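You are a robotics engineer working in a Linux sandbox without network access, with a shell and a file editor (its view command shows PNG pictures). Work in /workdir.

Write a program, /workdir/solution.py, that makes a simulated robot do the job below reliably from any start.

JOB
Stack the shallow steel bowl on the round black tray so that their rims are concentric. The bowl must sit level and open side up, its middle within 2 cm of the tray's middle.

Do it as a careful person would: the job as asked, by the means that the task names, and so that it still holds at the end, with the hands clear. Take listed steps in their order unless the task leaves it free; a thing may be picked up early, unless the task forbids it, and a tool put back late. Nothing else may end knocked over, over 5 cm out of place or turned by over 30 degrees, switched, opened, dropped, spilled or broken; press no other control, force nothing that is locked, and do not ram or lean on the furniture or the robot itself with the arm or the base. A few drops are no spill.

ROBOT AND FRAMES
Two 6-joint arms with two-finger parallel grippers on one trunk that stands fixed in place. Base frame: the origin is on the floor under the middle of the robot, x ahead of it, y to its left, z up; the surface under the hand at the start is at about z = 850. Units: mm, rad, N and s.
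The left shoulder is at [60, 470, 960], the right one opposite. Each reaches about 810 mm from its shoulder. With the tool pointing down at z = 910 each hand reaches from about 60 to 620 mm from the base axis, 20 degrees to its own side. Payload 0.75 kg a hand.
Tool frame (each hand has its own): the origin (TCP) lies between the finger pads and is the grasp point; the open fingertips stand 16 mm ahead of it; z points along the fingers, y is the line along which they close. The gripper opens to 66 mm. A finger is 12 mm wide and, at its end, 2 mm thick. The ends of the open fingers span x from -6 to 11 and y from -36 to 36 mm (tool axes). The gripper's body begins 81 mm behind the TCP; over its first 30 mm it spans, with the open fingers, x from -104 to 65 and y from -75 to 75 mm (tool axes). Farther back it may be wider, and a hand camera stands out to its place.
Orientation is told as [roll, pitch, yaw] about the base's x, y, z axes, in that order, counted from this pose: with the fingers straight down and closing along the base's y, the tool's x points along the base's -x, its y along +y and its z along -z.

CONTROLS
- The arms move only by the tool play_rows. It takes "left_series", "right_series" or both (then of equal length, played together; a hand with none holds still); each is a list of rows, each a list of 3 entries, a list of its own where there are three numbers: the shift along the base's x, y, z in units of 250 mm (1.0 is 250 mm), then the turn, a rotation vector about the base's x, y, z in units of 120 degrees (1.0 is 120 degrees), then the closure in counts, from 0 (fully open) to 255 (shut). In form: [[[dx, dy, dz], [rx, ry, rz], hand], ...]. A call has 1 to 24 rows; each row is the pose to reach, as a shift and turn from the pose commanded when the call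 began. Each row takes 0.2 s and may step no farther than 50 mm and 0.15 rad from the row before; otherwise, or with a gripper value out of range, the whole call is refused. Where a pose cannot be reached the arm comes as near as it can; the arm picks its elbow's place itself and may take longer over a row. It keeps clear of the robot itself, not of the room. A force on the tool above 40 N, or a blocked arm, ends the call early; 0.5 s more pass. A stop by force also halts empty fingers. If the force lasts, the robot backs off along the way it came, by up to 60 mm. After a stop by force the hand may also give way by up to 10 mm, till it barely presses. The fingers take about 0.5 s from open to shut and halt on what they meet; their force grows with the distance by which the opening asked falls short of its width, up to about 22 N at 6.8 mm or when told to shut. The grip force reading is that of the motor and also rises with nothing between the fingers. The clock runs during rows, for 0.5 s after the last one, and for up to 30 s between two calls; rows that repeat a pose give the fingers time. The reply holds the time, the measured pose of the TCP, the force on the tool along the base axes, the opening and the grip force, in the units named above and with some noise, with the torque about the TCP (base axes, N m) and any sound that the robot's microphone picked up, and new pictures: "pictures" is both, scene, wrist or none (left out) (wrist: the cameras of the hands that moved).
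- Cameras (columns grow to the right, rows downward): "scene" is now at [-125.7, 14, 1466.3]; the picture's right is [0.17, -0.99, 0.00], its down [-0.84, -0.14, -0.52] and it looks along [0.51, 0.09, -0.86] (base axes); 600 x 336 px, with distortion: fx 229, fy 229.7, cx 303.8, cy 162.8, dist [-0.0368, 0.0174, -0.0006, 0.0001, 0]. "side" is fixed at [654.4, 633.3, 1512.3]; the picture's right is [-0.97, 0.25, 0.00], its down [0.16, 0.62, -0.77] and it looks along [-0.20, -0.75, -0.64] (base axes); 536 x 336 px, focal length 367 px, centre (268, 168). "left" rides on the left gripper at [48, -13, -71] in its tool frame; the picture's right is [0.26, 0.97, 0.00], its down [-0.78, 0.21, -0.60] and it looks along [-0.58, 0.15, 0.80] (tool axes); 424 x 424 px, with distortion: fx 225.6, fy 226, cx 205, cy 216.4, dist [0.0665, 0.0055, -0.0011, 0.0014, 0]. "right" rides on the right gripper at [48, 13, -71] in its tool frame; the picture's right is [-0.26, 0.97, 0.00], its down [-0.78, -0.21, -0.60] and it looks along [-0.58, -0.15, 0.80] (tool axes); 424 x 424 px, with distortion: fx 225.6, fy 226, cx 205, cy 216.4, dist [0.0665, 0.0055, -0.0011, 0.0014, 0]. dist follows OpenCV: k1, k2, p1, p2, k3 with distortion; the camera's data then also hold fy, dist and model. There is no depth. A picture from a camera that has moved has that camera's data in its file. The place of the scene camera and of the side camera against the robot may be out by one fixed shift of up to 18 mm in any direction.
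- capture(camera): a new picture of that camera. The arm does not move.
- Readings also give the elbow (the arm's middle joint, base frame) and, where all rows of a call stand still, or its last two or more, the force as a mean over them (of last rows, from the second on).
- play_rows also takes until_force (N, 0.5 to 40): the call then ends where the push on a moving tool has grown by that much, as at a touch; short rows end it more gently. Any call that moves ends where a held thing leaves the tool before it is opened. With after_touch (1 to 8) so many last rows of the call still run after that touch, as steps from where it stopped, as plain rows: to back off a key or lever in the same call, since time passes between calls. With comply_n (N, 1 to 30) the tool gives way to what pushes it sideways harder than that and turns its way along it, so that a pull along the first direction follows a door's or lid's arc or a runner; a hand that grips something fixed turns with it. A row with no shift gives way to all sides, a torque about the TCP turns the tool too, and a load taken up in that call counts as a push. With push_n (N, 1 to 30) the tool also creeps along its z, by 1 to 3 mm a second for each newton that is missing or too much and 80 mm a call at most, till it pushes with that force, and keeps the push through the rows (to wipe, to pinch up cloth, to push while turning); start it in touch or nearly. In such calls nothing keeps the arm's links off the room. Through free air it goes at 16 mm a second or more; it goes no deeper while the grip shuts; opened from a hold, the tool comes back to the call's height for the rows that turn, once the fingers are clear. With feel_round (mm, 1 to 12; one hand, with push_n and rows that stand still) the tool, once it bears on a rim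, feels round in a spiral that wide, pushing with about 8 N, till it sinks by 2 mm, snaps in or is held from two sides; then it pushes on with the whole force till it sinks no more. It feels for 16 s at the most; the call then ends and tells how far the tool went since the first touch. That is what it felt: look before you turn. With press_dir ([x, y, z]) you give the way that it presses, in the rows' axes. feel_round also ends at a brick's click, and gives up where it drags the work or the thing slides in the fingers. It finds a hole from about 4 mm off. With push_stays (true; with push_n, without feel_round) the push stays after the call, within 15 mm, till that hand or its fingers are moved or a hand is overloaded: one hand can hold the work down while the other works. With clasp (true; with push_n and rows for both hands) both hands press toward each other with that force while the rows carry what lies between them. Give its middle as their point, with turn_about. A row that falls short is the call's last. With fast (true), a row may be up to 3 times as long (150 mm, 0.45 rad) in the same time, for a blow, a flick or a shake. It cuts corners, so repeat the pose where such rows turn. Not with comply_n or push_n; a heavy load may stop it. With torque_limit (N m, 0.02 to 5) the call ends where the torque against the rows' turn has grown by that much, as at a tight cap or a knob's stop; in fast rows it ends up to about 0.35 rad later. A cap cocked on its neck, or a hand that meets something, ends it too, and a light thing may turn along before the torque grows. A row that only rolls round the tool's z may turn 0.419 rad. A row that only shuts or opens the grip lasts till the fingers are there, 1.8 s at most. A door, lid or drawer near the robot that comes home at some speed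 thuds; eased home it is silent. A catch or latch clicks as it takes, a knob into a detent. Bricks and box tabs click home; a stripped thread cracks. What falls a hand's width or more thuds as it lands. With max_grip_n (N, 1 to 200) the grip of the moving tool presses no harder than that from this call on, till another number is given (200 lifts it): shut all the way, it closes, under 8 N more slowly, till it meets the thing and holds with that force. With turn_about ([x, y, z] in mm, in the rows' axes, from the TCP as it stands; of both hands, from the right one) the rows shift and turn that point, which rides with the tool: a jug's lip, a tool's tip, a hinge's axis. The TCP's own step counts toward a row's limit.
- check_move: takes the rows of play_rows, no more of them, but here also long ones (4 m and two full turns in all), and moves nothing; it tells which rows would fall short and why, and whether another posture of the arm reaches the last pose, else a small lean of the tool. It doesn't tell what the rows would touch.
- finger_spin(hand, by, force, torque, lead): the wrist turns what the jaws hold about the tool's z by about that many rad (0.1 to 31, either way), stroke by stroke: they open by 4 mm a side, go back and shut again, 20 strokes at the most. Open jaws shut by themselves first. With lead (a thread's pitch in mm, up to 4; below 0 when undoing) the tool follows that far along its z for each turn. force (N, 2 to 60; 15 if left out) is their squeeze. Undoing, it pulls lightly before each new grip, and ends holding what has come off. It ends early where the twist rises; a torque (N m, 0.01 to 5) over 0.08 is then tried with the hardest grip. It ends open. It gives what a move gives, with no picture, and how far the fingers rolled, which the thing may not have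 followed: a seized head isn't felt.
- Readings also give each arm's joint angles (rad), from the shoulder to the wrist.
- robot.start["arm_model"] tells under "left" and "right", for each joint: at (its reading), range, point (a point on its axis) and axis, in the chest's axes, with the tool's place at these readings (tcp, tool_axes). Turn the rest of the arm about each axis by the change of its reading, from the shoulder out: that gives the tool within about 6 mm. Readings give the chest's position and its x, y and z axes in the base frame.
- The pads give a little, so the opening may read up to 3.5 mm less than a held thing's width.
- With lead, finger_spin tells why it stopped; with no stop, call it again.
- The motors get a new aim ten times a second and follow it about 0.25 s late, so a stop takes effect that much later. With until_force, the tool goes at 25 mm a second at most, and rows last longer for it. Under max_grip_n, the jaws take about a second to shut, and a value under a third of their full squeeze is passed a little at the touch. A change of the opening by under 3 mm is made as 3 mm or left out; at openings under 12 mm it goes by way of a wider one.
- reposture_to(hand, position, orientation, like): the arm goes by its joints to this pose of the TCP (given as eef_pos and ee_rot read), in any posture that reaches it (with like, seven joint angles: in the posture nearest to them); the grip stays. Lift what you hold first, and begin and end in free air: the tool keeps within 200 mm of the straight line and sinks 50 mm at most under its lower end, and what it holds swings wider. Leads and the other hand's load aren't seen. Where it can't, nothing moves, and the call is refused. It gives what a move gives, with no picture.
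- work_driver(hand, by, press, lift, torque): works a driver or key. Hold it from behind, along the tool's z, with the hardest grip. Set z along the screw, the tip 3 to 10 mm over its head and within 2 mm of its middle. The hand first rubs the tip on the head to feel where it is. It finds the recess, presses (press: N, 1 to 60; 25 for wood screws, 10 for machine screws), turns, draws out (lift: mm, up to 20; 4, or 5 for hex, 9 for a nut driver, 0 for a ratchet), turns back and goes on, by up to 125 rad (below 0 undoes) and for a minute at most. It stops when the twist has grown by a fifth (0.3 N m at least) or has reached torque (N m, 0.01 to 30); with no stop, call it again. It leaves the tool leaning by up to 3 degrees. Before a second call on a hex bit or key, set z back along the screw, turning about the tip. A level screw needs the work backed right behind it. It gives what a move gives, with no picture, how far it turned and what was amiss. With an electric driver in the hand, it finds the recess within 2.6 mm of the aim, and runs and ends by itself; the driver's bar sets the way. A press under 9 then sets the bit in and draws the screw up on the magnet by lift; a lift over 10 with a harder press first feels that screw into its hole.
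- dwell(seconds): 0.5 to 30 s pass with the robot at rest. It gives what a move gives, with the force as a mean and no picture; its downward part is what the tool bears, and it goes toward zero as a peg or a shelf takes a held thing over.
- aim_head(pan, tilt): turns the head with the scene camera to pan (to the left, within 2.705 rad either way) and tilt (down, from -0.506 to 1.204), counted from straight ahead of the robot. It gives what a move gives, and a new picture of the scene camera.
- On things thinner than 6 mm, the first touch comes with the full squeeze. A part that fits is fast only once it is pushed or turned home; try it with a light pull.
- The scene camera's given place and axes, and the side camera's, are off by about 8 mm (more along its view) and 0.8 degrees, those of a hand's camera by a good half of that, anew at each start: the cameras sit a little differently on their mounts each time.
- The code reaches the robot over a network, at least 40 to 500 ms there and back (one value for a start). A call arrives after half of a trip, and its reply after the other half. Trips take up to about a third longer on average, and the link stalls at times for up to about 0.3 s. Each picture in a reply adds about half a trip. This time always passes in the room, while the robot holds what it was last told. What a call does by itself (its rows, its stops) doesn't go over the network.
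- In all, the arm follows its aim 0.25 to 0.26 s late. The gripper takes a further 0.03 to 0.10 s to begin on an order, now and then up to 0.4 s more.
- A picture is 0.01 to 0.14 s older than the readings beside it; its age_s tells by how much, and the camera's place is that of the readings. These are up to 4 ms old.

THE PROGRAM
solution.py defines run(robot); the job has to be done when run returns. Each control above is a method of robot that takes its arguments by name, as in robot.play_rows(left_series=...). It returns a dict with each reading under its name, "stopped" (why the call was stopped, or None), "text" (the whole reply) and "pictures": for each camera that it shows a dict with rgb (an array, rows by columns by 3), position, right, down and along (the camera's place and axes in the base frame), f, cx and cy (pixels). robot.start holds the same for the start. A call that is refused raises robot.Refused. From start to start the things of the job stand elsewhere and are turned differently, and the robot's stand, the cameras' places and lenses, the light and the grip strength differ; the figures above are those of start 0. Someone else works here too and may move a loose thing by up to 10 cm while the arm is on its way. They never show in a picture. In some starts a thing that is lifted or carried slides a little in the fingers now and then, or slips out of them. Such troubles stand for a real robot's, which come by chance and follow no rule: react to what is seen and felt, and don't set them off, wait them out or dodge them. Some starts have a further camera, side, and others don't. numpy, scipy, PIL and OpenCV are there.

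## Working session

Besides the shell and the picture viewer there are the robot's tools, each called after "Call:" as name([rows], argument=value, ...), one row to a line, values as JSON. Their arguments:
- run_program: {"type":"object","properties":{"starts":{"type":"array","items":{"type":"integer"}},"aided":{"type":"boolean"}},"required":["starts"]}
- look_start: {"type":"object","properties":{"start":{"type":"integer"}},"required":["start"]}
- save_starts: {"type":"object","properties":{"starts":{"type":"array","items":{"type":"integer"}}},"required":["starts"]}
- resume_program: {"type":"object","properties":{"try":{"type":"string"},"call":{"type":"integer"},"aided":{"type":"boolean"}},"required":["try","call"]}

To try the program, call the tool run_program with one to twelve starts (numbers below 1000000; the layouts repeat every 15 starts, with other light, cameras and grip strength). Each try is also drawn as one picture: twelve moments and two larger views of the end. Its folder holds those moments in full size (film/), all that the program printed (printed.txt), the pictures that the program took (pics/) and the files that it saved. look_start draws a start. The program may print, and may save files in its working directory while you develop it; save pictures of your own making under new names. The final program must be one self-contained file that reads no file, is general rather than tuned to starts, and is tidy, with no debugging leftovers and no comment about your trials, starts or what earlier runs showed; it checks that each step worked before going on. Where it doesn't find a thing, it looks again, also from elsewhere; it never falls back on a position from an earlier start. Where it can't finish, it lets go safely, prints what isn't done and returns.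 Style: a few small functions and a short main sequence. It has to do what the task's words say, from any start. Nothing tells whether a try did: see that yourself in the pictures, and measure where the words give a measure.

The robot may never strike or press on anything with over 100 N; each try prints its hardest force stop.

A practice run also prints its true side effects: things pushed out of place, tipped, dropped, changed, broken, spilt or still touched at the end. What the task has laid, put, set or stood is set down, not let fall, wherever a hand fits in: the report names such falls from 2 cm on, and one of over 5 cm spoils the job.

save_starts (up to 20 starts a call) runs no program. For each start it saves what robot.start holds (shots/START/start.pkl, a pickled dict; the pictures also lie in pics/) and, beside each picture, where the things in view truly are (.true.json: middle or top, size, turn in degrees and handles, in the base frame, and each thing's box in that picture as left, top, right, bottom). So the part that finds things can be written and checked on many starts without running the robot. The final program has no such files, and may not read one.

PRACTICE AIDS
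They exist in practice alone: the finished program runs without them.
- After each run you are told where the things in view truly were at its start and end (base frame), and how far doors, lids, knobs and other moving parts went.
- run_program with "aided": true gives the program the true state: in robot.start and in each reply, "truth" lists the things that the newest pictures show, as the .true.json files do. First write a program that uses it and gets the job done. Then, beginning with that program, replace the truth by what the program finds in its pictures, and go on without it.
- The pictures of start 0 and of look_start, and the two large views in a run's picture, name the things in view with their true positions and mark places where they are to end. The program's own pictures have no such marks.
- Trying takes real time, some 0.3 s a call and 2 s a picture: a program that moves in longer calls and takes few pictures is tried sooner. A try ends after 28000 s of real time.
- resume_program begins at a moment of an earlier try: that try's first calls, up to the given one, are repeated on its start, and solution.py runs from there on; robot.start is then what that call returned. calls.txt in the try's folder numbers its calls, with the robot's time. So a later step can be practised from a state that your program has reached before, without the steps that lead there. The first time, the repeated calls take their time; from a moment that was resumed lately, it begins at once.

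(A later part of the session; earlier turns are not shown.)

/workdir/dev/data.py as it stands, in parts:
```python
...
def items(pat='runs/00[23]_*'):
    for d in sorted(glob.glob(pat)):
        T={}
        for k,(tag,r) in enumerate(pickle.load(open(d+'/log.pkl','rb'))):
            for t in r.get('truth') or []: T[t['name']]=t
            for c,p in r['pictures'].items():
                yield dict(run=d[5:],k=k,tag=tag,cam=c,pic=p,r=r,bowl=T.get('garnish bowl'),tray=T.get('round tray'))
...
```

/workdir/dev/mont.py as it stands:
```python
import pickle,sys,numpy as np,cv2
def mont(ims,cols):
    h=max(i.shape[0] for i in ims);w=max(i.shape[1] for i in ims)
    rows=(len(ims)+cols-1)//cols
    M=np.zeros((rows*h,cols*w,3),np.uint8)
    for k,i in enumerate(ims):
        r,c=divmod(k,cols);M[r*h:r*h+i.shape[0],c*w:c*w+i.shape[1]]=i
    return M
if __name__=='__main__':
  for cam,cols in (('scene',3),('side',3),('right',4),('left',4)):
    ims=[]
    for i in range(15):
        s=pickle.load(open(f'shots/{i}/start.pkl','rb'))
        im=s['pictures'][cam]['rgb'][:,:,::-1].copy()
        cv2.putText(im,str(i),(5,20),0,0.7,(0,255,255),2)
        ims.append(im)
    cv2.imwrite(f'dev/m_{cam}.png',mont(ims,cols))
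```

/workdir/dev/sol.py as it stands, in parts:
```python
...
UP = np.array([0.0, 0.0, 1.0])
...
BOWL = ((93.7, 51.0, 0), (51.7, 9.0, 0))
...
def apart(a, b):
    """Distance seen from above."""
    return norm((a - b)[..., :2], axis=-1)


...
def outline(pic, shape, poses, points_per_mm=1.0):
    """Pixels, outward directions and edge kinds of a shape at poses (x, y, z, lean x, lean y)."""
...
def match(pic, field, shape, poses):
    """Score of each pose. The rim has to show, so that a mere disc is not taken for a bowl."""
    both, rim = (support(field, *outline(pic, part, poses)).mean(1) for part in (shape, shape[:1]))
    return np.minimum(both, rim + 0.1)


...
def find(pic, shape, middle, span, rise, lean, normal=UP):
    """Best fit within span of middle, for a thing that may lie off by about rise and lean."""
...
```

View /workdir/dev/s.png

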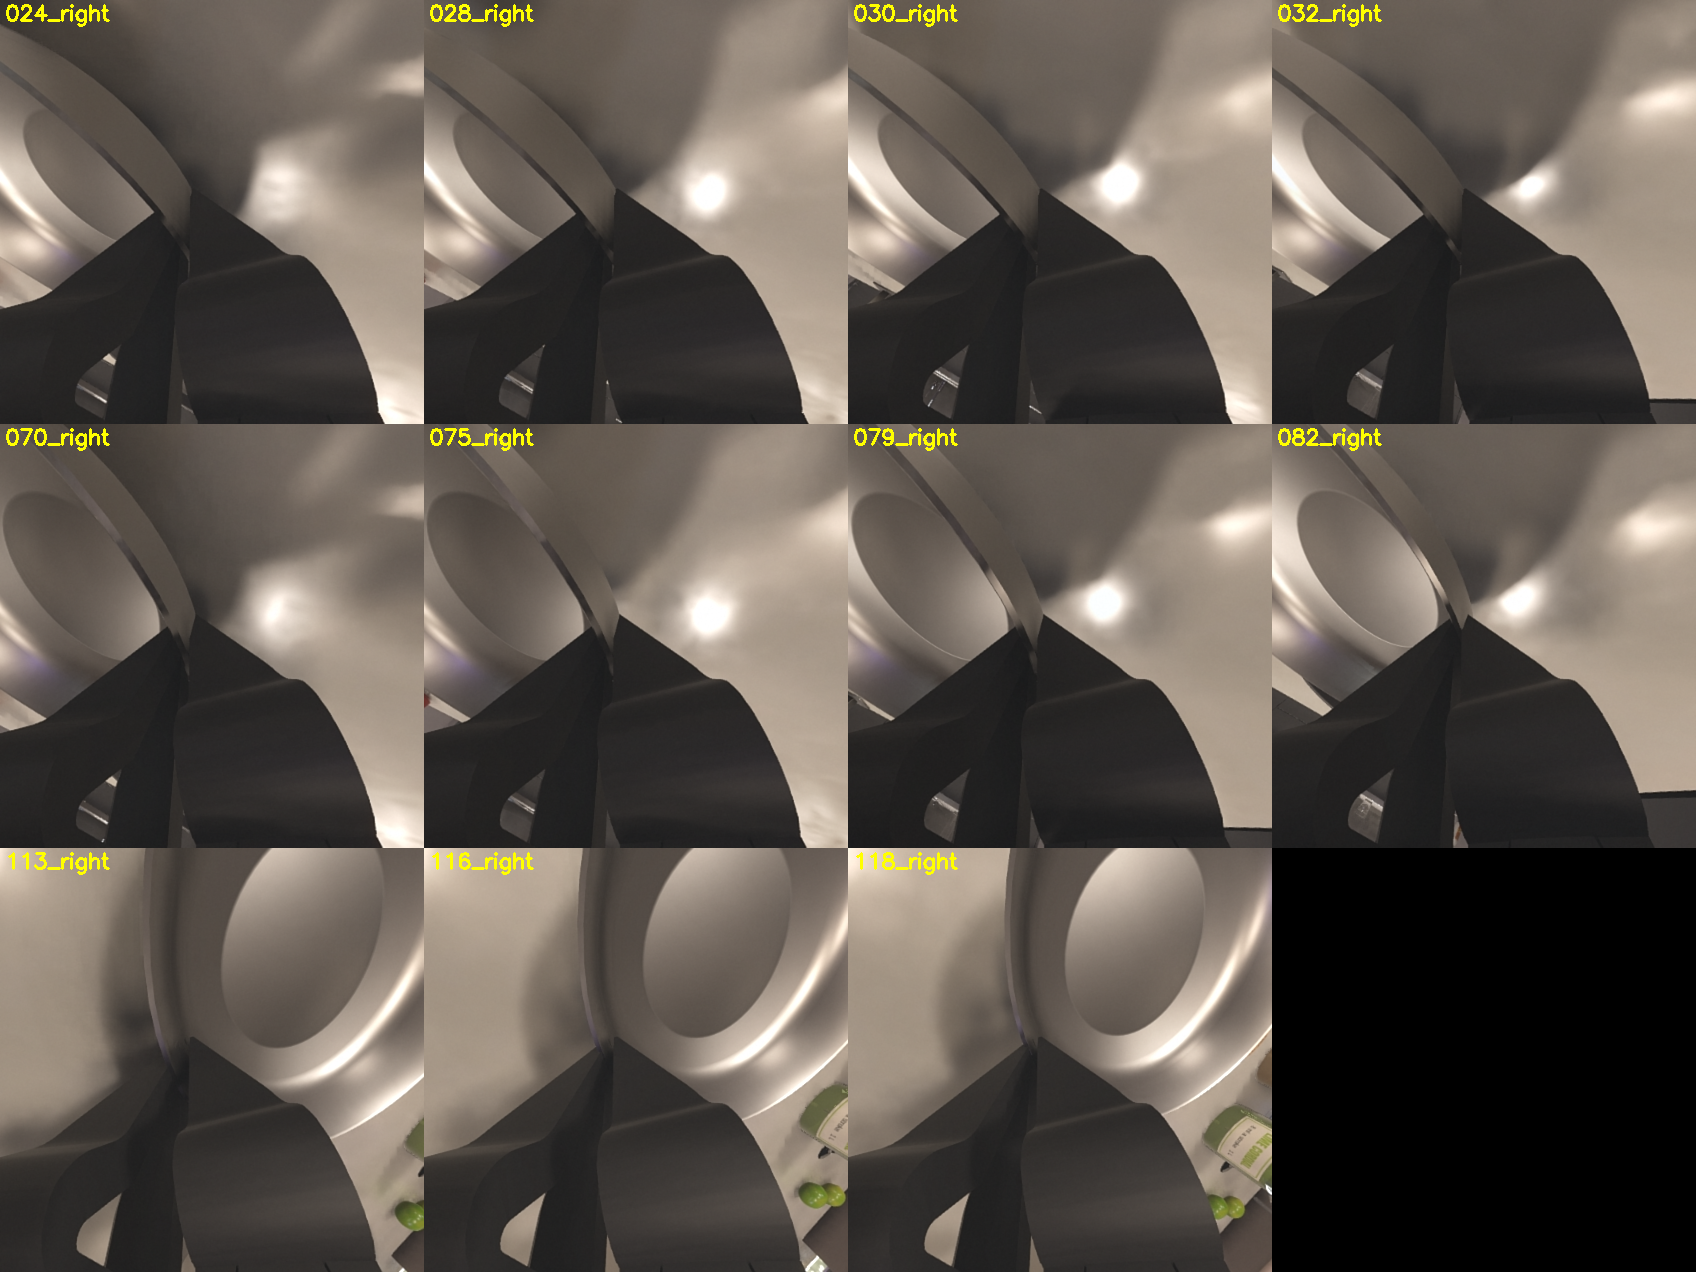

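```bash
cd /workdir; cat runs/009_start116/pics/024_right.json | head -c 700; cat > dev/holds.py <<'EOF'
import sys, re, glob, json, pickle, numpy as np, cv2
def load_pic(p):
    j=json.load(open(p[:-4]+'.json'))
    pic={k:(np.array(v,float) if isinstance(v,list) else v) for k,v in j.items()}
    pic['rgb']=cv2.imread(p)[:,:,::-1].copy()
    return pic
def vec(s): return np.array([float(x) for x in s.replace(',',' ').split()])
def holds(pattern):
    out=[]
    for d in sorted(glob.glob(pattern)):
        pics=[p for p in sorted(glob.glob(d+'/pics/*.png')) if ('left' in p or 'right' in p) and '/000_' not in p]
        k=-1; hand=None; who=''
        for line in open(d+'/log.txt'):
            m=re.match(r' *([\d.]+) (.) (\S+) +at \[(.*?)\]',line)
            if m: hand=vec(m[4]); who=m[3]; t=float(m[1]); side=m[2]
            m=re.match(r'   TRUE \[(.*?)\] low (\S+) tilt (\d+)',line)
            if m: k+=1; true=vec(m[1]); tilt=int(m[3])
            m=re.match(r'   find disc wrist .* foot \[(.*?)\] d \[(.*?)\]',line)
            if m:
                e=dict(path=pics[k],t=t,rel=true[2]-hand[2],tilt=tilt,guess=vec(m[1])-vec(m[2])+[0,0,12],run=d[5:],side=side)
                if 'set_grip' in who and (not out or out[-1][-1]['t']!=t): out.append([])
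                out[-1].append(e)
    return out
EOF
python - <<'EOF'
import sys; sys.path.insert(0,'dev')
from holds import *
H=holds('runs/00[89]_*'); print(len(H),sum(map(len,H)))
print(load_pic(H[0][0]['path']).keys())
EOF
```

```text
{"position": [528.5, -265.1, 945.8], "right": [-0.9323, -0.0195, -0.3611], "down": [-0.2735, 0.6914, 0.6688], "along": [0.2366, 0.7222, -0.65], "f": 225.6, "cx": 205.0, "cy": 216.4, "fy": 226.0, "dist": [0.0665, 0.0055, -0.0011, 0.0014, 0], "model": "radial", "age_s": 0.04}25 206
dict_keys(['position', 'right', 'down', 'along', 'f', 'cx', 'cy', 'fy', 'dist', 'model', 'age_s', 'rgb'])
```

```bash
cd /workdir; cat > dev/t_follow.py <<'EOF'
import sys; sys.path.insert(0,'dev')
from holds import *
from sol import *
from multiprocessing import Pool
cv2.setNumThreads(1)
def follow_floor(pic, last):
    kept = find(pic, BOWL[1:], last.foot, 3, 3, 0.01, last.normal)
    slid = find(pic, BOWL[1:], last.foot - 12 * last.normal, 15, 12, 0.03, last.normal)
    return (slid if slid.score > kept.score + 0.08 and apart(slid.foot, last.foot) < 25 else kept), kept, slid
def one(seq):
    ref=load_pic(seq[0]['path'])
    first=last=find(ref,BOWL[1:],seq[0]['guess'],20,10,0.03)
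    out=f"{seq[0]['run']} {seq[0]['side']} {seq[0]['t']} ref d {(first.foot-seq[0]['guess']).round(0)} {first.score:.2f}: "
    for e in seq[1:]:
        pic={**ref,'rgb':load_pic(e['path'])['rgb']}
        last,kept,slid=follow_floor(pic,last)
        out+=f" {seq[0]['rel']-e['rel']:.0f}/{(first.foot-last.foot)[2]:.0f}{'*' if last is slid else ''}({last.score*100:.0f})"
    return out
with Pool(2) as p:
    for o in p.imap(one,holds(sys.argv[1])): print(o)
EOF
OMP_NUM_THREADS=1 python dev/t_follow.py 'runs/00[89]_*'
```

```text
008_start100 r 34.7 ref d [-3. 11.  3.] 0.41:  0/0(40) 0/3(41) -1/3(41) 2/3(44) 1/2(47) 1/2(47) 1/2(47) 1/1(48) 1/2*(54)
008_start100 l 90.3 ref d [ -1. -10.  -3.] 0.47:  0/0(47) 9/11*(52) 7/11(50) 9/11(49) 10/10(43) 9/9(32) 10/10(43) 10/10(48) 9/10(53) 9/10(53) 12/9(50)
008_start100 l 163.8 ref d [ 5. -2. -0.] 0.50:  0/-0(48) 35/21*(32) 47/25(23) 49/30(22)
008_start100 l 201.2 ref d [ 5. -2. -0.] 0.50:  0/0(49) 1/2(52) 1/2(54) 1/2(55)
008_start112 r 20.2 ref d [-2. -1. -0.] 0.48:  0/0(48) 0/4(42) 2/4(43) 3/4(43) 3/4*(55) 3/4(54)
008_start112 l 75.1 ref d [-3.  7. -9.] 0.37:  0/-0(36) 5/3*(42) 8/3(40) 7/3(45) 7/3(47) 7/3(46) 6/3(45) 7/3(47) 6/3(49) 8/3(51) 7/3(49) 5/1*(52) 6/5(50)
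008_start115 r 20.6 ref d [ 1. -5.  2.] 0.37:  0/0(38) -1/3(42) 2/3(48) 2/3(51) 1/3(49) 3/3(51) 2/3(53) 1/3(55)
008_start115 l 80.1 ref d [-5. -5. -1.] 0.41:  0/0(42) 0/3(42) 1/4(44) 2/3(43) 5/7(35) 5/6(41) 6/6(50) 8/10(51) 8/10(53) 14/10(55)
008_start6 r 20.9 ref d [ 1. -2.  6.] 0.47:  0/-0(48) -1/3(53) 1/2(56) 1/2(58)
008_start6 l 75.8 ref d [-5. -3. -5.] 0.35:  0/0(36) 5/5(35) 6/7(25) 6/7(38) 10/10(40) 9/10(50) 11/10(51) 10/10(53) 11/10(54) 11/10(57) 10/10(56)
009_start100 r 35.1 ref d [ 3. -2. -2.] 0.46:  1/1(47) -1/1(49) 1/1(51) 1/1(51) 38/4(25)
009_start100 l 93.3 ref d [ 1. -1.  9.] 0.45:  2/2(44) 0/2(44) 1/2(45) 1/2(37) -1/0(21) 0/1(26) 5/4(35) 4/5(44) 4/5(43) 4/5(42) 5/5(38) 4/5(43)
009_start112 r 35.7 ref d [-0.  0. -7.] 0.56:  1/1(52) -1/1(55) 0/1(53) 1/1(52) 1/1(53) 1/1(50)
009_start112 l 113.7 ref d [ -1.   2. -17.] 0.52:  1/2(51) 0/2(48) 2/3(41) 1/3(47) 2/2(53) 1/2(57) 2/2(59) 1/2(56) 1/2(57) 0/2(58) 1/2(58)
009_start113 r 34.9 ref d [ 9. -8. -7.] 0.50:  2/2(41) -1/3(50) 2/2(53) 2/3(58) 0/2(62)
009_start113 l 108.8 ref d [-9. -7.  8.] 0.36:  2/2(36) 1/3(36) 0/3(34) -1/3(31) -2/3(28) -1/4(26) -1/3(28) -2/3(31) -2/2(32)
009_start116 r 34.8 ref d [ 2. 11.  7.] 0.31:  1/-4(26) 1/-4*(33) 1/-4(30)
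009_start116 r 98.4 ref d [ 3. -4. 10.] 0.37:  -1/-3(42) 2/-2(45) 1/-2(47) 15/18*(57)
009_start116 r 155.1 ref d [-10.   1.  -2.] 0.55:  11/13*(58) 18/19(56)
009_start116 l 209.8 ref d [-0. -1. -0.] 0.24:  1/1(24) 1/1(15) 1/2(18) 1/3(22) 1/3(25) 2/4(22) 2/4(27) 1/4(29) 2/4(29) 1/4(29)
009_start117 r 52.6 ref d [ 5.  2. -3.] 0.47:  2/0(51) 1/1(47) 0/1(51) 1/1(52) 1/1(52) 2/1(54) 3/1(54) 2/1(54) 2/1(53)
009_start117 l 121.8 ref d [3. 2. 6.] 0.32:  2/3(34) 0/3(35) 1/3(43) 1/4(47) 2/4(48) 2/4(53) 1/4(56) 1/4(57) 2/4(57)
009_start6 r 33.6 ref d [ 4.  0. -2.] 0.53:  1/2(54) -2/2(56) 0/2(57) 1/1(58)
009_start6 l 95.0 ref d [-3. -3. -8.] 0.38:  2/3(29) 0/3(30) 1/4(33) 2/3(40) 2/3(45) 8/10(42) 8/10(49) 8/10(53) 13/15*(54)
009_start6 l 165.5 ref d [-1. -6. -9.] 0.51:  0/3(48) -1/3(50) 1/3(51)
```

```bash
cd /workdir; sed -n 18,42p runs/009_start100/log.txt | cut -c1-175 | sed 's/_p<//' | grep -v '^   TRUE'; python - <<'EOF'
import sys; sys.path.insert(0,'dev')
from holds import *
from mont import mont
from sol import *
seq=holds('runs/009_start100')[0]
ref=load_pic(seq[0]['path'])
first=find(ref,BOWL[1:],seq[0]['guess'],20,10,0.03)
ims=[]
for e in seq[-2:]:
    pic={**ref,'rgb':load_pic(e['path'])['rgb']}
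    for args in ((first.foot,3,3,0.01),(first.foot-12*UP,15,12,0.03),(first.foot-18*UP,20,15,0.1)):
        f=find(pic,BOWL[1:],*args,first.normal); print((f.foot-first.foot).round(0),np.degrees(f.normal[:2]).round(0),round(f.score,2))
        im=pic['rgb'][:,:,::-1].copy()
        for p in outline(pic,BOWL[1:],np.r_[f.foot,f.normal[:2]/f.normal[2]][None])[0][0]: cv2.circle(im,tuple(int(v) for v in p),1,(0,0,255),-1)
        ims.append(im)
cv2.imwrite('dev/s.png',mont(ims,3))
EOF
```

```text
   FELT right pinch beyond 17.4
  32.5 r settle                  at [ 351. -327.  880.] err [ -1.    0.5 -11.2] 1.7deg F [0.8, 0.7, -12.2] gap 50.0 slide 0 TRUE [424.0, -279.0, 876.0] low 0.0 tilt 0
  33.5 r settle                  at [ 353. -326.  894.] err [1.3 0.8 1.8] 0.5deg F [3.6, 3.4, -10.7] gap 50.0 slide 0 TRUE [424.0, -279.0, 876.0] low 0.0 tilt 0
  35.1 r set_grip                at [ 353. -327.  894.] err [ 0.3 -0.4  0.4] 0.4deg F [5.8, 2.2, -2.0] gap 2.4 slide 0 TRUE [429.0, -283.0, 877.0] low -3.0 tilt 2
   find disc wrist span 20 foot [ 432.1 -284.3  851.8] d [ 3.1 -1.8 10.4] lean [-0.5 -2.4] score 0.46
  37.3 r settle                  at [ 352. -327.  932.] err [-1.3 -0.5 -5.7] 1.0deg F [0.5, 1.8, -13.6] gap 2.4 slide 0 TRUE [428.0, -283.0, 913.0] low 32.0 tilt 3
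  38.3 r settle                  at [ 355. -328.  937.] err [ 1.3 -1.1 -0.3] 0.5deg F [1.5, 0.4, -14.5] gap 2.4 slide 0 TRUE [431.0, -285.0, 919.0] low 39.0 tilt 2
   find disc wrist span 20 foot [ 433.2 -285.9  893.7] d [ 3.2 -1.7  9.8] lean [ 0.4 -2.2] score 0.46
  39.7 r carry                   at [ 351. -290.  948.] err [-0.9 -1.3  9.6] 1.6deg F [-10.9, -7.2, -3.3] gap 2.4 slide 1 TRUE [425.0, -242.0, 932.0] low 53.0 tilt 2
   find disc wrist span 20 foot [ 426.9 -242.3  907.1] d [ 2.3 -1.6 10.6] lean [-0.7 -2.6] score 0.51
  41.4 r carry                   at [ 351. -251.  939.] err [ 0.7 -0.9  1.2] 0.3deg F [-10.5, -8.0, -5.0] gap 2.4 slide 0 TRUE [421.0, -199.0, 921.0] low 41.0 tilt 2
   find disc wrist span 20 foot [ 423.2 -198.6  896.2] d [ 3.  -1.2 10.2] lean [ 0.9 -2.2] score 0.51
  42.8 r carry                   at [ 350. -213.  937.] err [ 0.7 -0.8 -1.3] 0.2deg F [-10.0, -9.9, -5.1] gap 2.4 slide 0 TRUE [417.0, -156.0, 919.0] low 39.0 tilt 2
   find disc wrist span 20 foot [ 419.  -155.8  893.6] d [ 3.2 -0.9 10.4] lean [ 1.1 -2. ] score 0.50
  44.2 r carry                   at [ 348. -172.  940.] err [-0.9  0.7  1.6] 0.2deg F [-8.9, -11.4, -4.4] gap 2.7 slide 0 TRUE [414.0, -110.0, 885.0] low -15.0 tilt 11
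   find disc wrist span 20 foot [ 410.  -113.6  878. ] d [ 0.4 -3.  -8.2] lean [-1.2  0.9] score 0.32
  45.7 r lower                   at [ 347. -170.  939.] err [-0.7  1.9 -0.5] 0.6deg F [-9.6, -7.5, -3.0] gap 2.4 slide 19 TRUE [413.0, -107.0, 885.0] low -15.0 tilt 10
  48.3 r feel<_f                 at [ 351. -170.  933.] err [ 3.1  2.6 -5.8] 0.6deg F [0.8, 1.3, 7.7] gap 2.4 slide 19 TRUE [418.0, -105.0, 883.0] low -11.0 tilt 8
  50.9 r feel<_f                 at [ 348. -173.  926.] err [ 0.5 -0.3 -7.4] 0.3deg F [1.6, 2.1, 7.1] gap 2.0 slide 19 TRUE [417.0, -107.0, 880.0] low -6.0 tilt 5
[-0.  0. -1.] [-0. -3.] 0.48
[-1. -0. -1.] [ 0. -3.] 0.52
[-1. -0. -0.] [ 1. -3.] 0.54
[-12.   1.  -4.] [-0. -2.] 0.25
[-13.  -5. -32.] [ 1. -2.] 0.3
[ -2.  -2. -36.] [9. 3.] 0.64
```

View /workdir/dev/s.png

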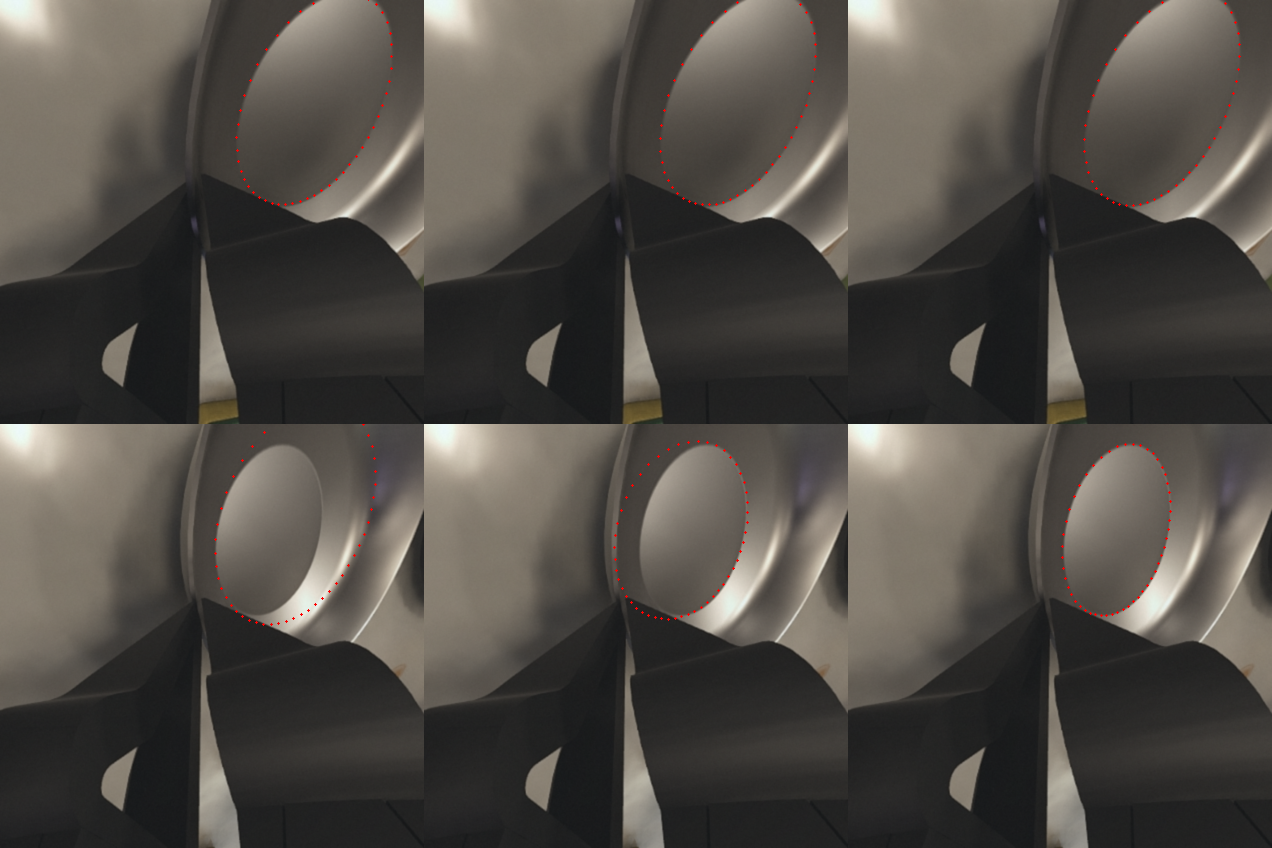

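```bash
cd /workdir && cat dev/sol.py
```

```text
"""Set the shallow steel bowl in the middle of the round black tray.

Both things are found by fitting their circular edges to the pictures. The bowl is pinched by its
wall, carried low, centred by sight and set down by touch. Where no hand reaches both things, one
hand first sets the bowl down within reach of the other. Units are mm and rad, in the base frame.
"""
from collections import namedtuple
from contextlib import suppress
from itertools import product

import cv2
import numpy as np
from numpy.linalg import norm
from scipy.spatial.transform import Rotation

UP = np.array([0.0, 0.0, 1.0])
DOWNWARD = Rotation.from_euler("y", np.pi)
SHOULDERS = {"left": np.array([60.0, 470.0, 960.0]), "right": np.array([60.0, -470.0, 960.0])}
COUNTER_HEIGHT = 850.0
WORKSPACE_MIDDLE, WORKSPACE_SPAN = np.array([500.0, 0.0, COUNTER_HEIGHT]), (350, 650)
HEAD_AIMS = ((0.05, 0.85), (0.15, 0.8), (-0.05, 0.8), (0.5, 0.85), (-0.4, 0.85), (0.0, 0.6))

# A thing shows as two circles: radius, height over its foot, and the kind of edge
# (0: any sharp edge, 1: darker inside, -1: darker outside).
BOWL = ((93.7, 51.0, 0), (51.7, 9.0, 0))
TRAY = ((173.0, 24.0, 1), (159.0, 7.0, -1))
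BOWL_RADIUS, TRAY_RADIUS, TRAY_FLOOR = BOWL[0][0], TRAY[0][0], 4.0
WALL_SLOPE = np.radians(25)
PINCH_RADIUS, PINCH_HEIGHT = 87.3, 41.0
TIP_ROOM = 16.5         # from the pinch pose on along the fingers, till the outer one meets the ground

EASY_REACH = 690        # from a shoulder to the middle of the bowl
WRIST_REACH = 595       # from a shoulder to the wrist
CARRY_HEIGHT = 45       # of the bowl's foot, enough to clear the tray's rim
TOLERANCE = 12          # between the two middles, leaving room for errors of sight
ROUNDS = 16
OPEN, AJAR, SHUT = 0, 60, 255
CELL = 5                # size of a cell in the map of the counter, which begins at MAP_CORNER
MAP_CORNER, MAP_CELLS = np.array([0.0, -800.0]), (200, 320)

Fit = namedtuple("Fit", "foot normal score")
Scene = namedtuple("Scene", "tray bowl cells to_edge to_clutter")


class Setback(Exception):
    """A step did not work out, and the job has to go on from a new look."""


def unit(v):
    return v / (norm(v, axis=-1, keepdims=True) + 1e-9)


def at_height(point, z):
    return np.r_[point[:2], z]


def apart(a, b):
    """Distance seen from above."""
    return norm((a - b)[..., :2], axis=-1)


# ---------------------------------------------------------------- finding round things

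def project(pic, points):
    rays = points - pic["position"]
    depth = np.maximum(rays @ pic["along"], 1.0)
    x, y = (np.clip(rays @ pic[axis] / depth, -2, 2) for axis in ("right", "down"))
    k1, k2, p1, p2, k3 = pic.get("dist", np.zeros(5))
    r2 = x * x + y * y
    gain = 1 + r2 * (k1 + r2 * (k2 + r2 * k3))
    u = x * gain + 2 * p1 * x * y + p2 * (r2 + 2 * x * x)
    v = y * gain + 2 * p2 * x * y + p1 * (r2 + 2 * y * y)
    return np.stack([pic["cx"] + pic["f"] * u, pic["cy"] + pic.get("fy", pic["f"]) * v], -1)


def sample(image, pixels):
    return cv2.remap(image, pixels.astype(np.float32), None, cv2.INTER_LINEAR)


def gradient(image):
    return cv2.Sobel(image, cv2.CV_32F, 1, 0) / 8, cv2.Sobel(image, cv2.CV_32F, 0, 1) / 8


def edge_field(rgb):
    """Per pixel, the direction of any sharp edge and of a dark-to-light step, free of contrast."""
    light = np.log(rgb.astype(np.float32) + 50)
    fine = cv2.GaussianBlur(light, (0, 0), 0.8)
    gx, gy = gradient(fine - cv2.GaussianBlur(light, (0, 0), 3.0))
    xx, yy, xy = (gx * gx).mean(2), (gy * gy).mean(2), (gx * gy).mean(2)
    peak = cv2.dilate(xx + yy, np.ones((5, 5))) + 0.008 ** 2
    sx, sy = gradient(fine.mean(2))
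    step = np.sqrt(cv2.dilate(sx * sx + sy * sy, np.ones((5, 5))) + 0.05 ** 2)
    return np.dstack([(xx - yy) / peak, 2 * xy / peak, sx / step, sy / step])


def outline(pic, shape, poses, points_per_mm=1.0):
    """Pixels, outward directions and edge kinds of a shape at poses (x, y, z, lean x, lean y)."""
    normal = unit(np.c_[poses[:, 3:], np.ones(len(poses))])[:, None]
    u = unit(np.cross([0, 1, 0], normal))
    v = np.cross(normal, u)
    pixels, outward, kinds = [], [], []
    for radius, height, kind in shape:
        a = np.linspace(0, 2 * np.pi, int(radius * points_per_mm), endpoint=False)[:, None]
        middle = poses[:, None, :3] + height * normal
        ring = project(pic, middle + radius * (np.cos(a) * u + np.sin(a) * v))
        pixels.append(ring)
        outward.append(unit(np.roll(ring, -1, 1) - np.roll(ring, 1, 1))[..., ::-1] * [-1, 1])
        kinds += [kind] * len(a)
    return np.hstack(pixels), np.hstack(outward), np.array(kinds)


def support(field, pixels, outward, kinds):
    """How well the picture's edges agree with each point of an outline, from -1 to 1."""
    f, nx, ny = sample(field, pixels), outward[..., 0], outward[..., 1]
    plain = f[..., 0] * (nx * nx - ny * ny) + f[..., 1] * 2 * nx * ny
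    return np.where(kinds == 0, plain, kinds * (f[..., 2] * nx + f[..., 3] * ny))


def match(pic, field, shape, poses):
    """Score of each pose. The rim has to show, so that a mere disc is not taken for a bowl."""
    both, rim = (support(field, *outline(pic, part, poses)).mean(1) for part in (shape, shape[:1]))
    return np.minimum(both, rim + 0.1)


def refine(pic, field, shape, pose, prior, spread, widths):
    """Draw a pose to the edges within ever smaller pixel widths, loosely tied to a prior."""
    for width in widths:
        pixels, outward, kinds = outline(pic, shape, pose[None])
        shifts = np.linspace(-width, width, 25)[:, None]
        found = support(field, pixels + shifts[..., None] * outward, outward, kinds)
        best = (found * (1 - 0.5 * (shifts / width) ** 2)).argmax(0)
        edges, trust = pixels + shifts[best] * outward, found.max(0).clip(0)
        for _ in range(3):
            nudged = np.vstack([pose, pose + 0.01 * np.diag(spread)])
            miss = ((outline(pic, shape, nudged)[0] - edges) * outward).sum(-1)
            slope = (miss[1:] - miss[0]) / 0.01
            weighted = slope * 0.3 * trust ** 2 / (1 + (miss[0] / (0.4 * width)) ** 2)
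            pose = pose - spread * np.linalg.solve(weighted @ slope.T + np.eye(5),
                                                   weighted @ miss[0] + (pose - prior) / spread)
    return pose


def find(pic, shape, middle, span, rise, lean, normal=UP):
    """Best fit within span of middle, for a thing that may lie off by about rise and lean."""
    field = edge_field(pic["rgb"])
    distance = norm(middle - pic["position"])
    blur = max(1.2, 2.5 * pic["f"] / distance)
    soft = cv2.GaussianBlur(field, (0, 0), blur)
    step = 1.3 * blur * distance / pic["f"]
    prior = np.r_[middle, normal[:2] / normal[2]]
    xs, ys = (np.arange(-half, half + 1, step) for half in np.broadcast_to(span, 2))
    grid = prior + [(x, y, -x * prior[3] - y * prior[4], 0, 0) for x, y in product(xs, ys)]
    rises = (-rise, 0, rise) if rise > 10 else (0,)
    leans = (-lean, 0, lean) if lean > 0.03 else (0,)
    offsets = list(product([0], [0], rises, leans, leans))
    spread, widths = np.array([100, 100, rise, lean, lean]), blur * np.repeat([3, 2, 1.5, 1], 2)
    poses = []
    for offset in offsets:
        rough = np.concatenate([support(soft, *outline(pic, shape, part + offset, 0.4)).mean(1)
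                                for part in np.array_split(grid, len(grid) // 2000 + 1)])
        for _ in range(36 // len(offsets)):
            seed = grid[rough.argmax()]
            rough[apart(grid, seed) < 2.5 * step] = -1
            poses.append(refine(pic, field, shape, seed + offset, seed, spread, widths))
    scores = match(pic, field, shape, np.array(poses))
    pose = poses[scores.argmax()]
    return Fit(pose[:3], unit(np.r_[pose[3:], 1]), scores.max())


# ---------------------------------------------------------------- surveying and planning

def map_counter(pic, tray, bowl):
    """The scene, with each map cell's distance to the counter's edge and to other things."""
    xs, ys = np.indices(MAP_CELLS) * CELL + MAP_CORNER[:, None, None]
    cells = np.dstack([xs, ys, np.full(MAP_CELLS, tray.foot[2])])
    light = cv2.GaussianBlur(np.log(pic["rgb"].astype(np.float32) + 50), (0, 0), 1.0)
    smooth = sample(np.uint8(np.hypot(*gradient(light)).max(2) < 0.04), project(pic, cells))
    labels = cv2.connectedComponents(smooth, connectivity=4)[1]
    bare = np.uint8(labels == np.bincount(labels[labels > 0]).argmax())
    counter = cv2.fillConvexPoly(np.zeros_like(bare), cv2.convexHull(cv2.findNonZero(bare)), 1)
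    to_edge = CELL * cv2.distanceTransform(counter, cv2.DIST_L2, 5)
    harmless = (smooth > 0) | (to_edge < 40)
    for fit, (radius, height, _) in ((tray, TRAY[0]), (bowl, BOWL[0])):
        ray = fit.foot + height * UP - pic["position"]
        behind_rim = fit.foot - ray * height / ray[2]
        harmless |= (apart(cells, fit.foot) < radius + 40) | (apart(cells, behind_rim) < radius + 25)
    harmless = cv2.medianBlur(np.uint8(harmless), 3)
    to_clutter = CELL * cv2.distanceTransform(harmless, cv2.DIST_L2, 5).clip(0, 100)
    return Scene(tray, bowl, cells, to_edge, to_clutter)


def read_map(grid, points):
    index = ((points[..., :2] - MAP_CORNER) / CELL).astype(int).clip(0, np.array(MAP_CELLS) - 1)
    return grid[index[..., 0], index[..., 1]]


def survey(robot, first_aim):
    """Find tray and bowl with the head's camera, trying other aims till both are seen."""
    for pan, tilt in HEAD_AIMS[first_aim:] + HEAD_AIMS[:first_aim]:
        pic = robot.aim_head(pan=pan, tilt=tilt)["pictures"]["scene"]
        tray = find(pic, TRAY, WORKSPACE_MIDDLE, WORKSPACE_SPAN, 16, 0.01)
        bowl = find(pic, BOWL, at_height(WORKSPACE_MIDDLE, tray.foot[2] + 2), WORKSPACE_SPAN, 4, 0.01)
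        if bowl.score < 0.28:  # it may lie aslant on the tray's rim
            bowl = find(pic, BOWL, tray.foot + 12 * UP, 260, 8, 0.22)
        if tray.score > 0.25 and bowl.score > 0.28:
            return map_counter(pic, tray, bowl)
    raise Setback("the bowl or the tray is not to be seen")


def choose_side(scene):
    """The hand that moves the bowl next, and whether it can take it all the way to the tray."""
    to_bowl, to_tray = ({side: apart(fit.foot, shoulder) for side, shoulder in SHOULDERS.items()}
                        for fit in (scene.bowl, scene.tray))
    side = min(SHOULDERS, key=lambda side: max(to_bowl[side], to_tray[side]))
    relayed = max(min(to_bowl.values()), min(to_tray.values()), EASY_REACH)
    if max(to_bowl[side], to_tray[side]) < relayed + 25:
        return side, True
    return min(to_bowl, key=to_bowl.get), False


def relay_spot(scene, tray):
    """A bare place on the counter that both hands reach."""
    room = np.minimum.reduce([scene.to_edge + 10, scene.to_clutter,
                              apart(scene.cells, tray.foot) - TRAY_RADIUS])
    reach = np.maximum(*(apart(scene.cells, shoulder) for shoulder in SHOULDERS.values()))
    cost = (0.3 * reach + (reach - EASY_REACH).clip(0)
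            + 0.5 * (150 - room).clip(0) + 3 * (BOWL_RADIUS + 15 - room).clip(0))
    return scene.cells[np.unravel_index(cost.argmin(), MAP_CELLS)]


def heading_to(side, point):
    x, y, _ = point - SHOULDERS[side]
    return np.arctan2(y, x)


def pinch_pose(foot, heading, roll, normal=UP):
    """Tool pose on the wall of a bowl whose middle lies along heading from the fingers.

    roll, 1 or -1, tells which way round the hand is.
    """
    inward = unit(np.cross([-np.sin(heading), np.cos(heading), 0], normal))
    z = inward * np.sin(WALL_SLOPE) - normal * np.cos(WALL_SLOPE)
    y = roll * (inward * np.cos(WALL_SLOPE) + normal * np.sin(WALL_SLOPE))
    position = foot - PINCH_RADIUS * inward + PINCH_HEIGHT * normal
    return position, Rotation.from_matrix(np.c_[np.cross(y, z), y, z])


def choose_pinch(scene, side):
    """Heading and roll that are in reach and keep the hand off the tray's rim and other things."""
    straight = heading_to(side, scene.bowl.foot)
    body = [(x, y, -95) for x in np.linspace(-104, 72, 9) for y in np.linspace(-75, 75, 7)]

    def cost(choice):
        heading, roll = choice
        position, turn = pinch_pose(scene.bowl.foot, heading, roll)
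        wrist, outer_tip = position + turn.apply([(0, 0, -200), (0, -26 * roll, 16)])
        body_room = read_map(scene.to_clutter, position + turn.apply(body))
        tip_room = abs(apart(outer_tip, scene.tray.foot) - TRAY_RADIUS + 5)
        camera_inward = roll * SHOULDERS[side][1] > 0
        return (20 * abs(heading - straight) + 2 * camera_inward + 0.4 * max(0, 50 - body_room.min())
                + 2 * max(0, 25 - tip_room) + 5 * max(0, norm(wrist - SHOULDERS[side]) - WRIST_REACH))

    headings = np.clip(straight + np.linspace(-0.9, 0.9, 13), -1.45, 1.45)
    return min(product(headings, (1, -1)), key=cost)


# ---------------------------------------------------------------- moving

class Hand:
    """One arm, and how it holds the bowl."""

    def __init__(self, robot, side):
        self.robot, self.side, self.reading = robot, side, robot.start
        self.grip, self.heading, self.roll, self.trim = OPEN, 0.0, 1, Rotation.identity()
        self.first_hang = self.slide = 0.0

    @property
    def position(self):
        return np.array(self.reading[self.side + "_eef_pos"])

    @property
    def turn(self):
        return Rotation.from_euler("xyz", self.reading[self.side + "_ee_rot"]) * DOWNWARD

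    @property
    def gap(self):
        return self.reading[self.side + "_finger_gap"]

    @property
    def holds(self):
        return self.grip == SHUT and 1.0 < self.gap < 12.0

    @property
    def foot(self):
        """Where the foot of the held bowl is."""
        return self.position - self.holding_pose(np.zeros(3))[0]

    def holding_pose(self, foot):
        position, turn = pinch_pose(foot, self.heading, self.roll)
        return position + self.slide * UP, turn * self.trim

    def picture(self):
        return self.robot.capture(camera=self.side)["pictures"][self.side]

    def play(self, position, turn, count, rests, **options):
        """One call: count rows straight to a pose, then rows of rest. Checks the arm and the grip."""
        shift = (position - self.position) / 250
        spin = (turn * self.turn.inv()).as_rotvec() / np.radians(120)
        parts = np.minimum(np.arange(1, count + rests + 1) / count, 1)
        rows = [[(part * shift).tolist(), (part * spin).tolist(), self.grip] for part in parts]
        self.reading = self.robot.play_rows(**{self.side + "_series": rows}, **options)
        stopped = self.reading["stopped"]
        if self.grip == SHUT and self.gap > 5:  # the fingers have yet to come to rest
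            self.reading = self.robot.dwell(seconds=1)
        if self.grip == SHUT and not self.holds:
            raise Setback("the bowl is not in the fingers")
        if stopped:
            raise Setback(f"the {self.side} arm was stopped: {stopped}")

    def move(self, position, turn, step=35, rests=1):
        """Go straight to a pose. A repeat makes up for what the soft joints fell short by."""
        shift, spin = position - self.position, (turn * self.turn.inv()).as_rotvec()
        count = int(max(norm(shift) / step, norm(spin) / 0.13)) + 1
        if count + rests <= 24:
            return self.play(position, turn, count, rests)
        self.move(self.position + shift / 2, Rotation.from_rotvec(spin / 2) * self.turn, step, 0)
        self.move(position, turn, step, rests)

    def settle(self, position, turn, step=35):
        """Go to a pose and check that the hand got there."""
        for _ in range(3):
            self.move(position, turn, step)
            if norm(position - self.position) < 3.5:
                break
        if norm(position - self.position) > 12:
            raise Setback(f"the {self.side} hand fell short of its aim")

    def set_grip(self, grip):
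        self.grip, self.slide = grip, 0.0
        self.move(self.position, self.turn, rests=3)

    def feel(self, position, turn, way, overrun):
        """Creep along a way with a light push, till stopped or overrun mm beyond a position."""
        for _ in range(16):
            start = self.position
            ahead = (position - start) @ way
            self.play(position - ahead * way, turn, 4, 6, push_n=2, press_dir=way.tolist())
            gone = (self.position - start) @ way
            if gone < 1.5 or gone > ahead + overrun:
                return

    def hang(self):
        """How far below the fingers the held bowl is, by the hand's view of the bowl's floor."""
        offset, turn = self.holding_pose(np.zeros(3))
        lean = self.turn * turn.inv()
        foot, normal = self.position - lean.apply(offset), lean.apply(UP)
        floor = find(self.picture(), BOWL[1:], foot - 12 * normal, 20, 15, 0.03, normal)
        return (self.position - (floor.foot if floor.score > 0.2 else foot)) @ normal

    def check_hold(self):
        self.slide = np.clip(self.hang() - self.first_hang, 0, 25)
        if self.slide > 13:
            raise Setback("the bowl has slid in the fingers")

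    def carry(self, place):
        """Lift the bowl and take it over a place, in short legs that keep its height true."""
        goal = place + CARRY_HEIGHT * UP
        start = np.r_[at_height(self.foot, goal[2]), self.heading]
        end = np.r_[goal, heading_to(self.side, goal)]
        if self.foot[2] < goal[2] - 10:
            self.settle(*self.holding_pose(start[:3]), step=10)
            self.check_hold()
        legs = int(max(apart(start, end) / 45, abs(end[3] - start[3]) / 0.3)) + 1
        for *foot, self.heading in np.linspace(start, end, legs + 1)[1:]:
            self.move(*self.holding_pose(foot), step=20, rests=0)
            self.check_hold()
        self.settle(*self.holding_pose(goal), step=20)

    def lower(self, place):
        """Let the bowl down onto a place. Pushing on much farther would lever it up."""
        self.move(*self.holding_pose(place + 28 * UP), step=6)
        self.feel(*self.holding_pose(place), -UP, 2)

    def withdraw(self):
        """Let go, with the bowl set down first, and wait out of the head's view."""
        if self.position[2] < COUNTER_HEIGHT + 150:
            self.set_grip(AJAR)
            self.move(self.position + self.turn.apply((0, 0, -60)) + 50 * UP, self.turn, step=20)
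        self.grip = OPEN
        parked = SHOULDERS[self.side] + (210, 0, 140)
        if norm(parked - self.position) > 30:
            self.move(parked, DOWNWARD)


# ---------------------------------------------------------------- the job

def stands_level(bowl):
    return bowl.normal[2] > np.cos(np.radians(8))


def aim_pinch(hand, bowl):
    """The pinch pose for a bowl as the hand's camera sees it."""
    position, turn = pinch_pose(bowl.foot, hand.heading, hand.roll, bowl.normal)
    hand.trim = Rotation.identity()
    if stands_level(bowl):  # the lean that is seen is the hand's own
        hand.trim = hand.holding_pose(bowl.foot)[1].inv() * turn
        level = Rotation.align_vectors([UP], [bowl.normal])[0]
        position = hand.position + level.apply(position - hand.position)
    return position, turn


def approach(hand, scene):
    """Look at the bowl from above, then from just short of its rim until two looks agree."""
    hand.heading, hand.roll = choose_pinch(scene, hand.side)
    guess = at_height(scene.bowl.foot, COUNTER_HEIGHT)
    expected, turn = pinch_pose(guess, hand.heading, hand.roll)
    hand.move(expected + turn.apply((65, 55 * hand.roll, -150)), turn, rests=2)
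    pic = hand.picture()
    bowl = find(pic, BOWL, guess, 70, 15, 0.07)
    if bowl.score < 0.4:
        bowl = find(pic, BOWL, guess + 10 * UP, 70, 15, 0.22)
    hand.grip = AJAR
    for least_score in (0.3, 0.17, 0.17):
        if bowl.score < least_score or apart(bowl.foot, guess) > 60:
            break
        position, turn = aim_pinch(hand, bowl)
        hand.settle(position + turn.apply((0, 0, -60)), turn)
        before, bowl = bowl, find(hand.picture(), BOWL, bowl.foot, 30, 6, 0.02, bowl.normal)
        if bowl.score > 0.17 and apart(bowl.foot, before.foot) < 8:
            return bowl
    raise Setback("the bowl is not where it was")


def pinch(hand, bowl):
    """Grip the bowl's wall, at a depth gauged by the outer fingertip's touch of the ground."""
    position, turn = aim_pinch(hand, bowl)
    way = turn.apply((0, 0, 1))
    hand.move(position - 45 * way, turn, step=15)
    if stands_level(bowl):
        hand.move(position - 10 * way, turn, step=15)
        hand.feel(position, turn, way, TIP_ROOM + 12)
        position = position + np.clip((hand.position - position) @ way - TIP_ROOM, -15, 12) * way
    hand.settle(position, turn, step=15)
    hand.set_grip(SHUT)
    hand.first_hang = hand.hang()


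def track_tray(robot, tray):
    """A new scene picture, and the tray, with a new place if it has been moved."""
    pic = robot.capture(camera="scene")["pictures"]["scene"]
    seen = find(pic, TRAY, tray.foot, 120, 2, 0.003, tray.normal)
    if seen.score < 0.2:
        raise Setback("the tray is not where it was")
    return pic, seen if apart(seen.foot, tray.foot) > 12 else tray


def sight_bias(pic, hand, tray, bias, height, span):
    """The offset from the head's measures to the arm's, renewed if the held bowl is seen."""
    expected = at_height(hand.foot - bias, tray.foot[2] + height)
    bowl = find(pic, BOWL, expected, span, 3, 0.06, tray.normal)
    if bowl.score > 0.25 and apart(bowl.foot, expected) < span:
        return at_height(hand.foot - bowl.foot, bias[2])
    return bias


def set_on_tray(hand, scene, bias):
    hand.carry(scene.tray.foot + bias)
    pic, tray = track_tray(hand.robot, scene.tray)
    bias = sight_bias(pic, hand, tray, bias, CARRY_HEIGHT, 80)
    for _ in range(3):
        hand.carry(tray.foot + bias)
        hand.lower(tray.foot + bias)
        pic, tray = track_tray(hand.robot, tray)
        bias = sight_bias(pic, hand, tray, bias, TRAY_FLOOR, 25)
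        if apart(hand.foot, tray.foot + bias) < 0.7 * TOLERANCE:
            break


def set_within_reach(hand, scene, bias):
    spot = relay_spot(scene, scene.tray)
    hand.carry(spot + bias)
    tray = track_tray(hand.robot, scene.tray)[1]
    if tray is not scene.tray:
        spot = relay_spot(scene, tray)
        hand.carry(spot + bias)
    hand.lower(spot + bias)


def move_bowl(hands, scene):
    side, all_the_way = choose_side(scene)
    hand = hands[side]
    pinch(hand, approach(hand, scene))
    bias = hand.position - pinch_pose(scene.bowl.foot, hand.heading, hand.roll, scene.bowl.normal)[0]
    try:
        (set_on_tray if all_the_way else set_within_reach)(hand, scene, bias)
    except (Setback, hand.robot.Refused):
        if hand.holds:
            hand.lower(at_height(hand.foot, scene.tray.foot[2] + bias[2]))
        raise


def is_stacked(scene):
    level = scene.bowl.normal @ scene.tray.normal > np.cos(np.radians(5))
    return level and apart(scene.bowl.foot, scene.tray.foot) < TOLERANCE


def clear(hands):
    for hand in hands.values():
        with suppress(Setback, hand.robot.Refused):
            hand.withdraw()


def run(robot):
    hands = {side: Hand(robot, side) for side in SHOULDERS}
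    clear(hands)
    for attempt in range(ROUNDS):
        try:
            scene = survey(robot, attempt % 3)
            print(f"The bowl is {apart(scene.bowl.foot, scene.tray.foot):.0f} mm from the tray's middle.")
            if is_stacked(scene):
                print("Done: the bowl stands level in the middle of the tray.")
                return
            move_bowl(hands, scene)
        except (Setback, robot.Refused) as setback:
            print(f"Looking again: {setback}.")
        clear(hands)
    print("Not done: the bowl was not seen standing in the middle of the tray.")
```

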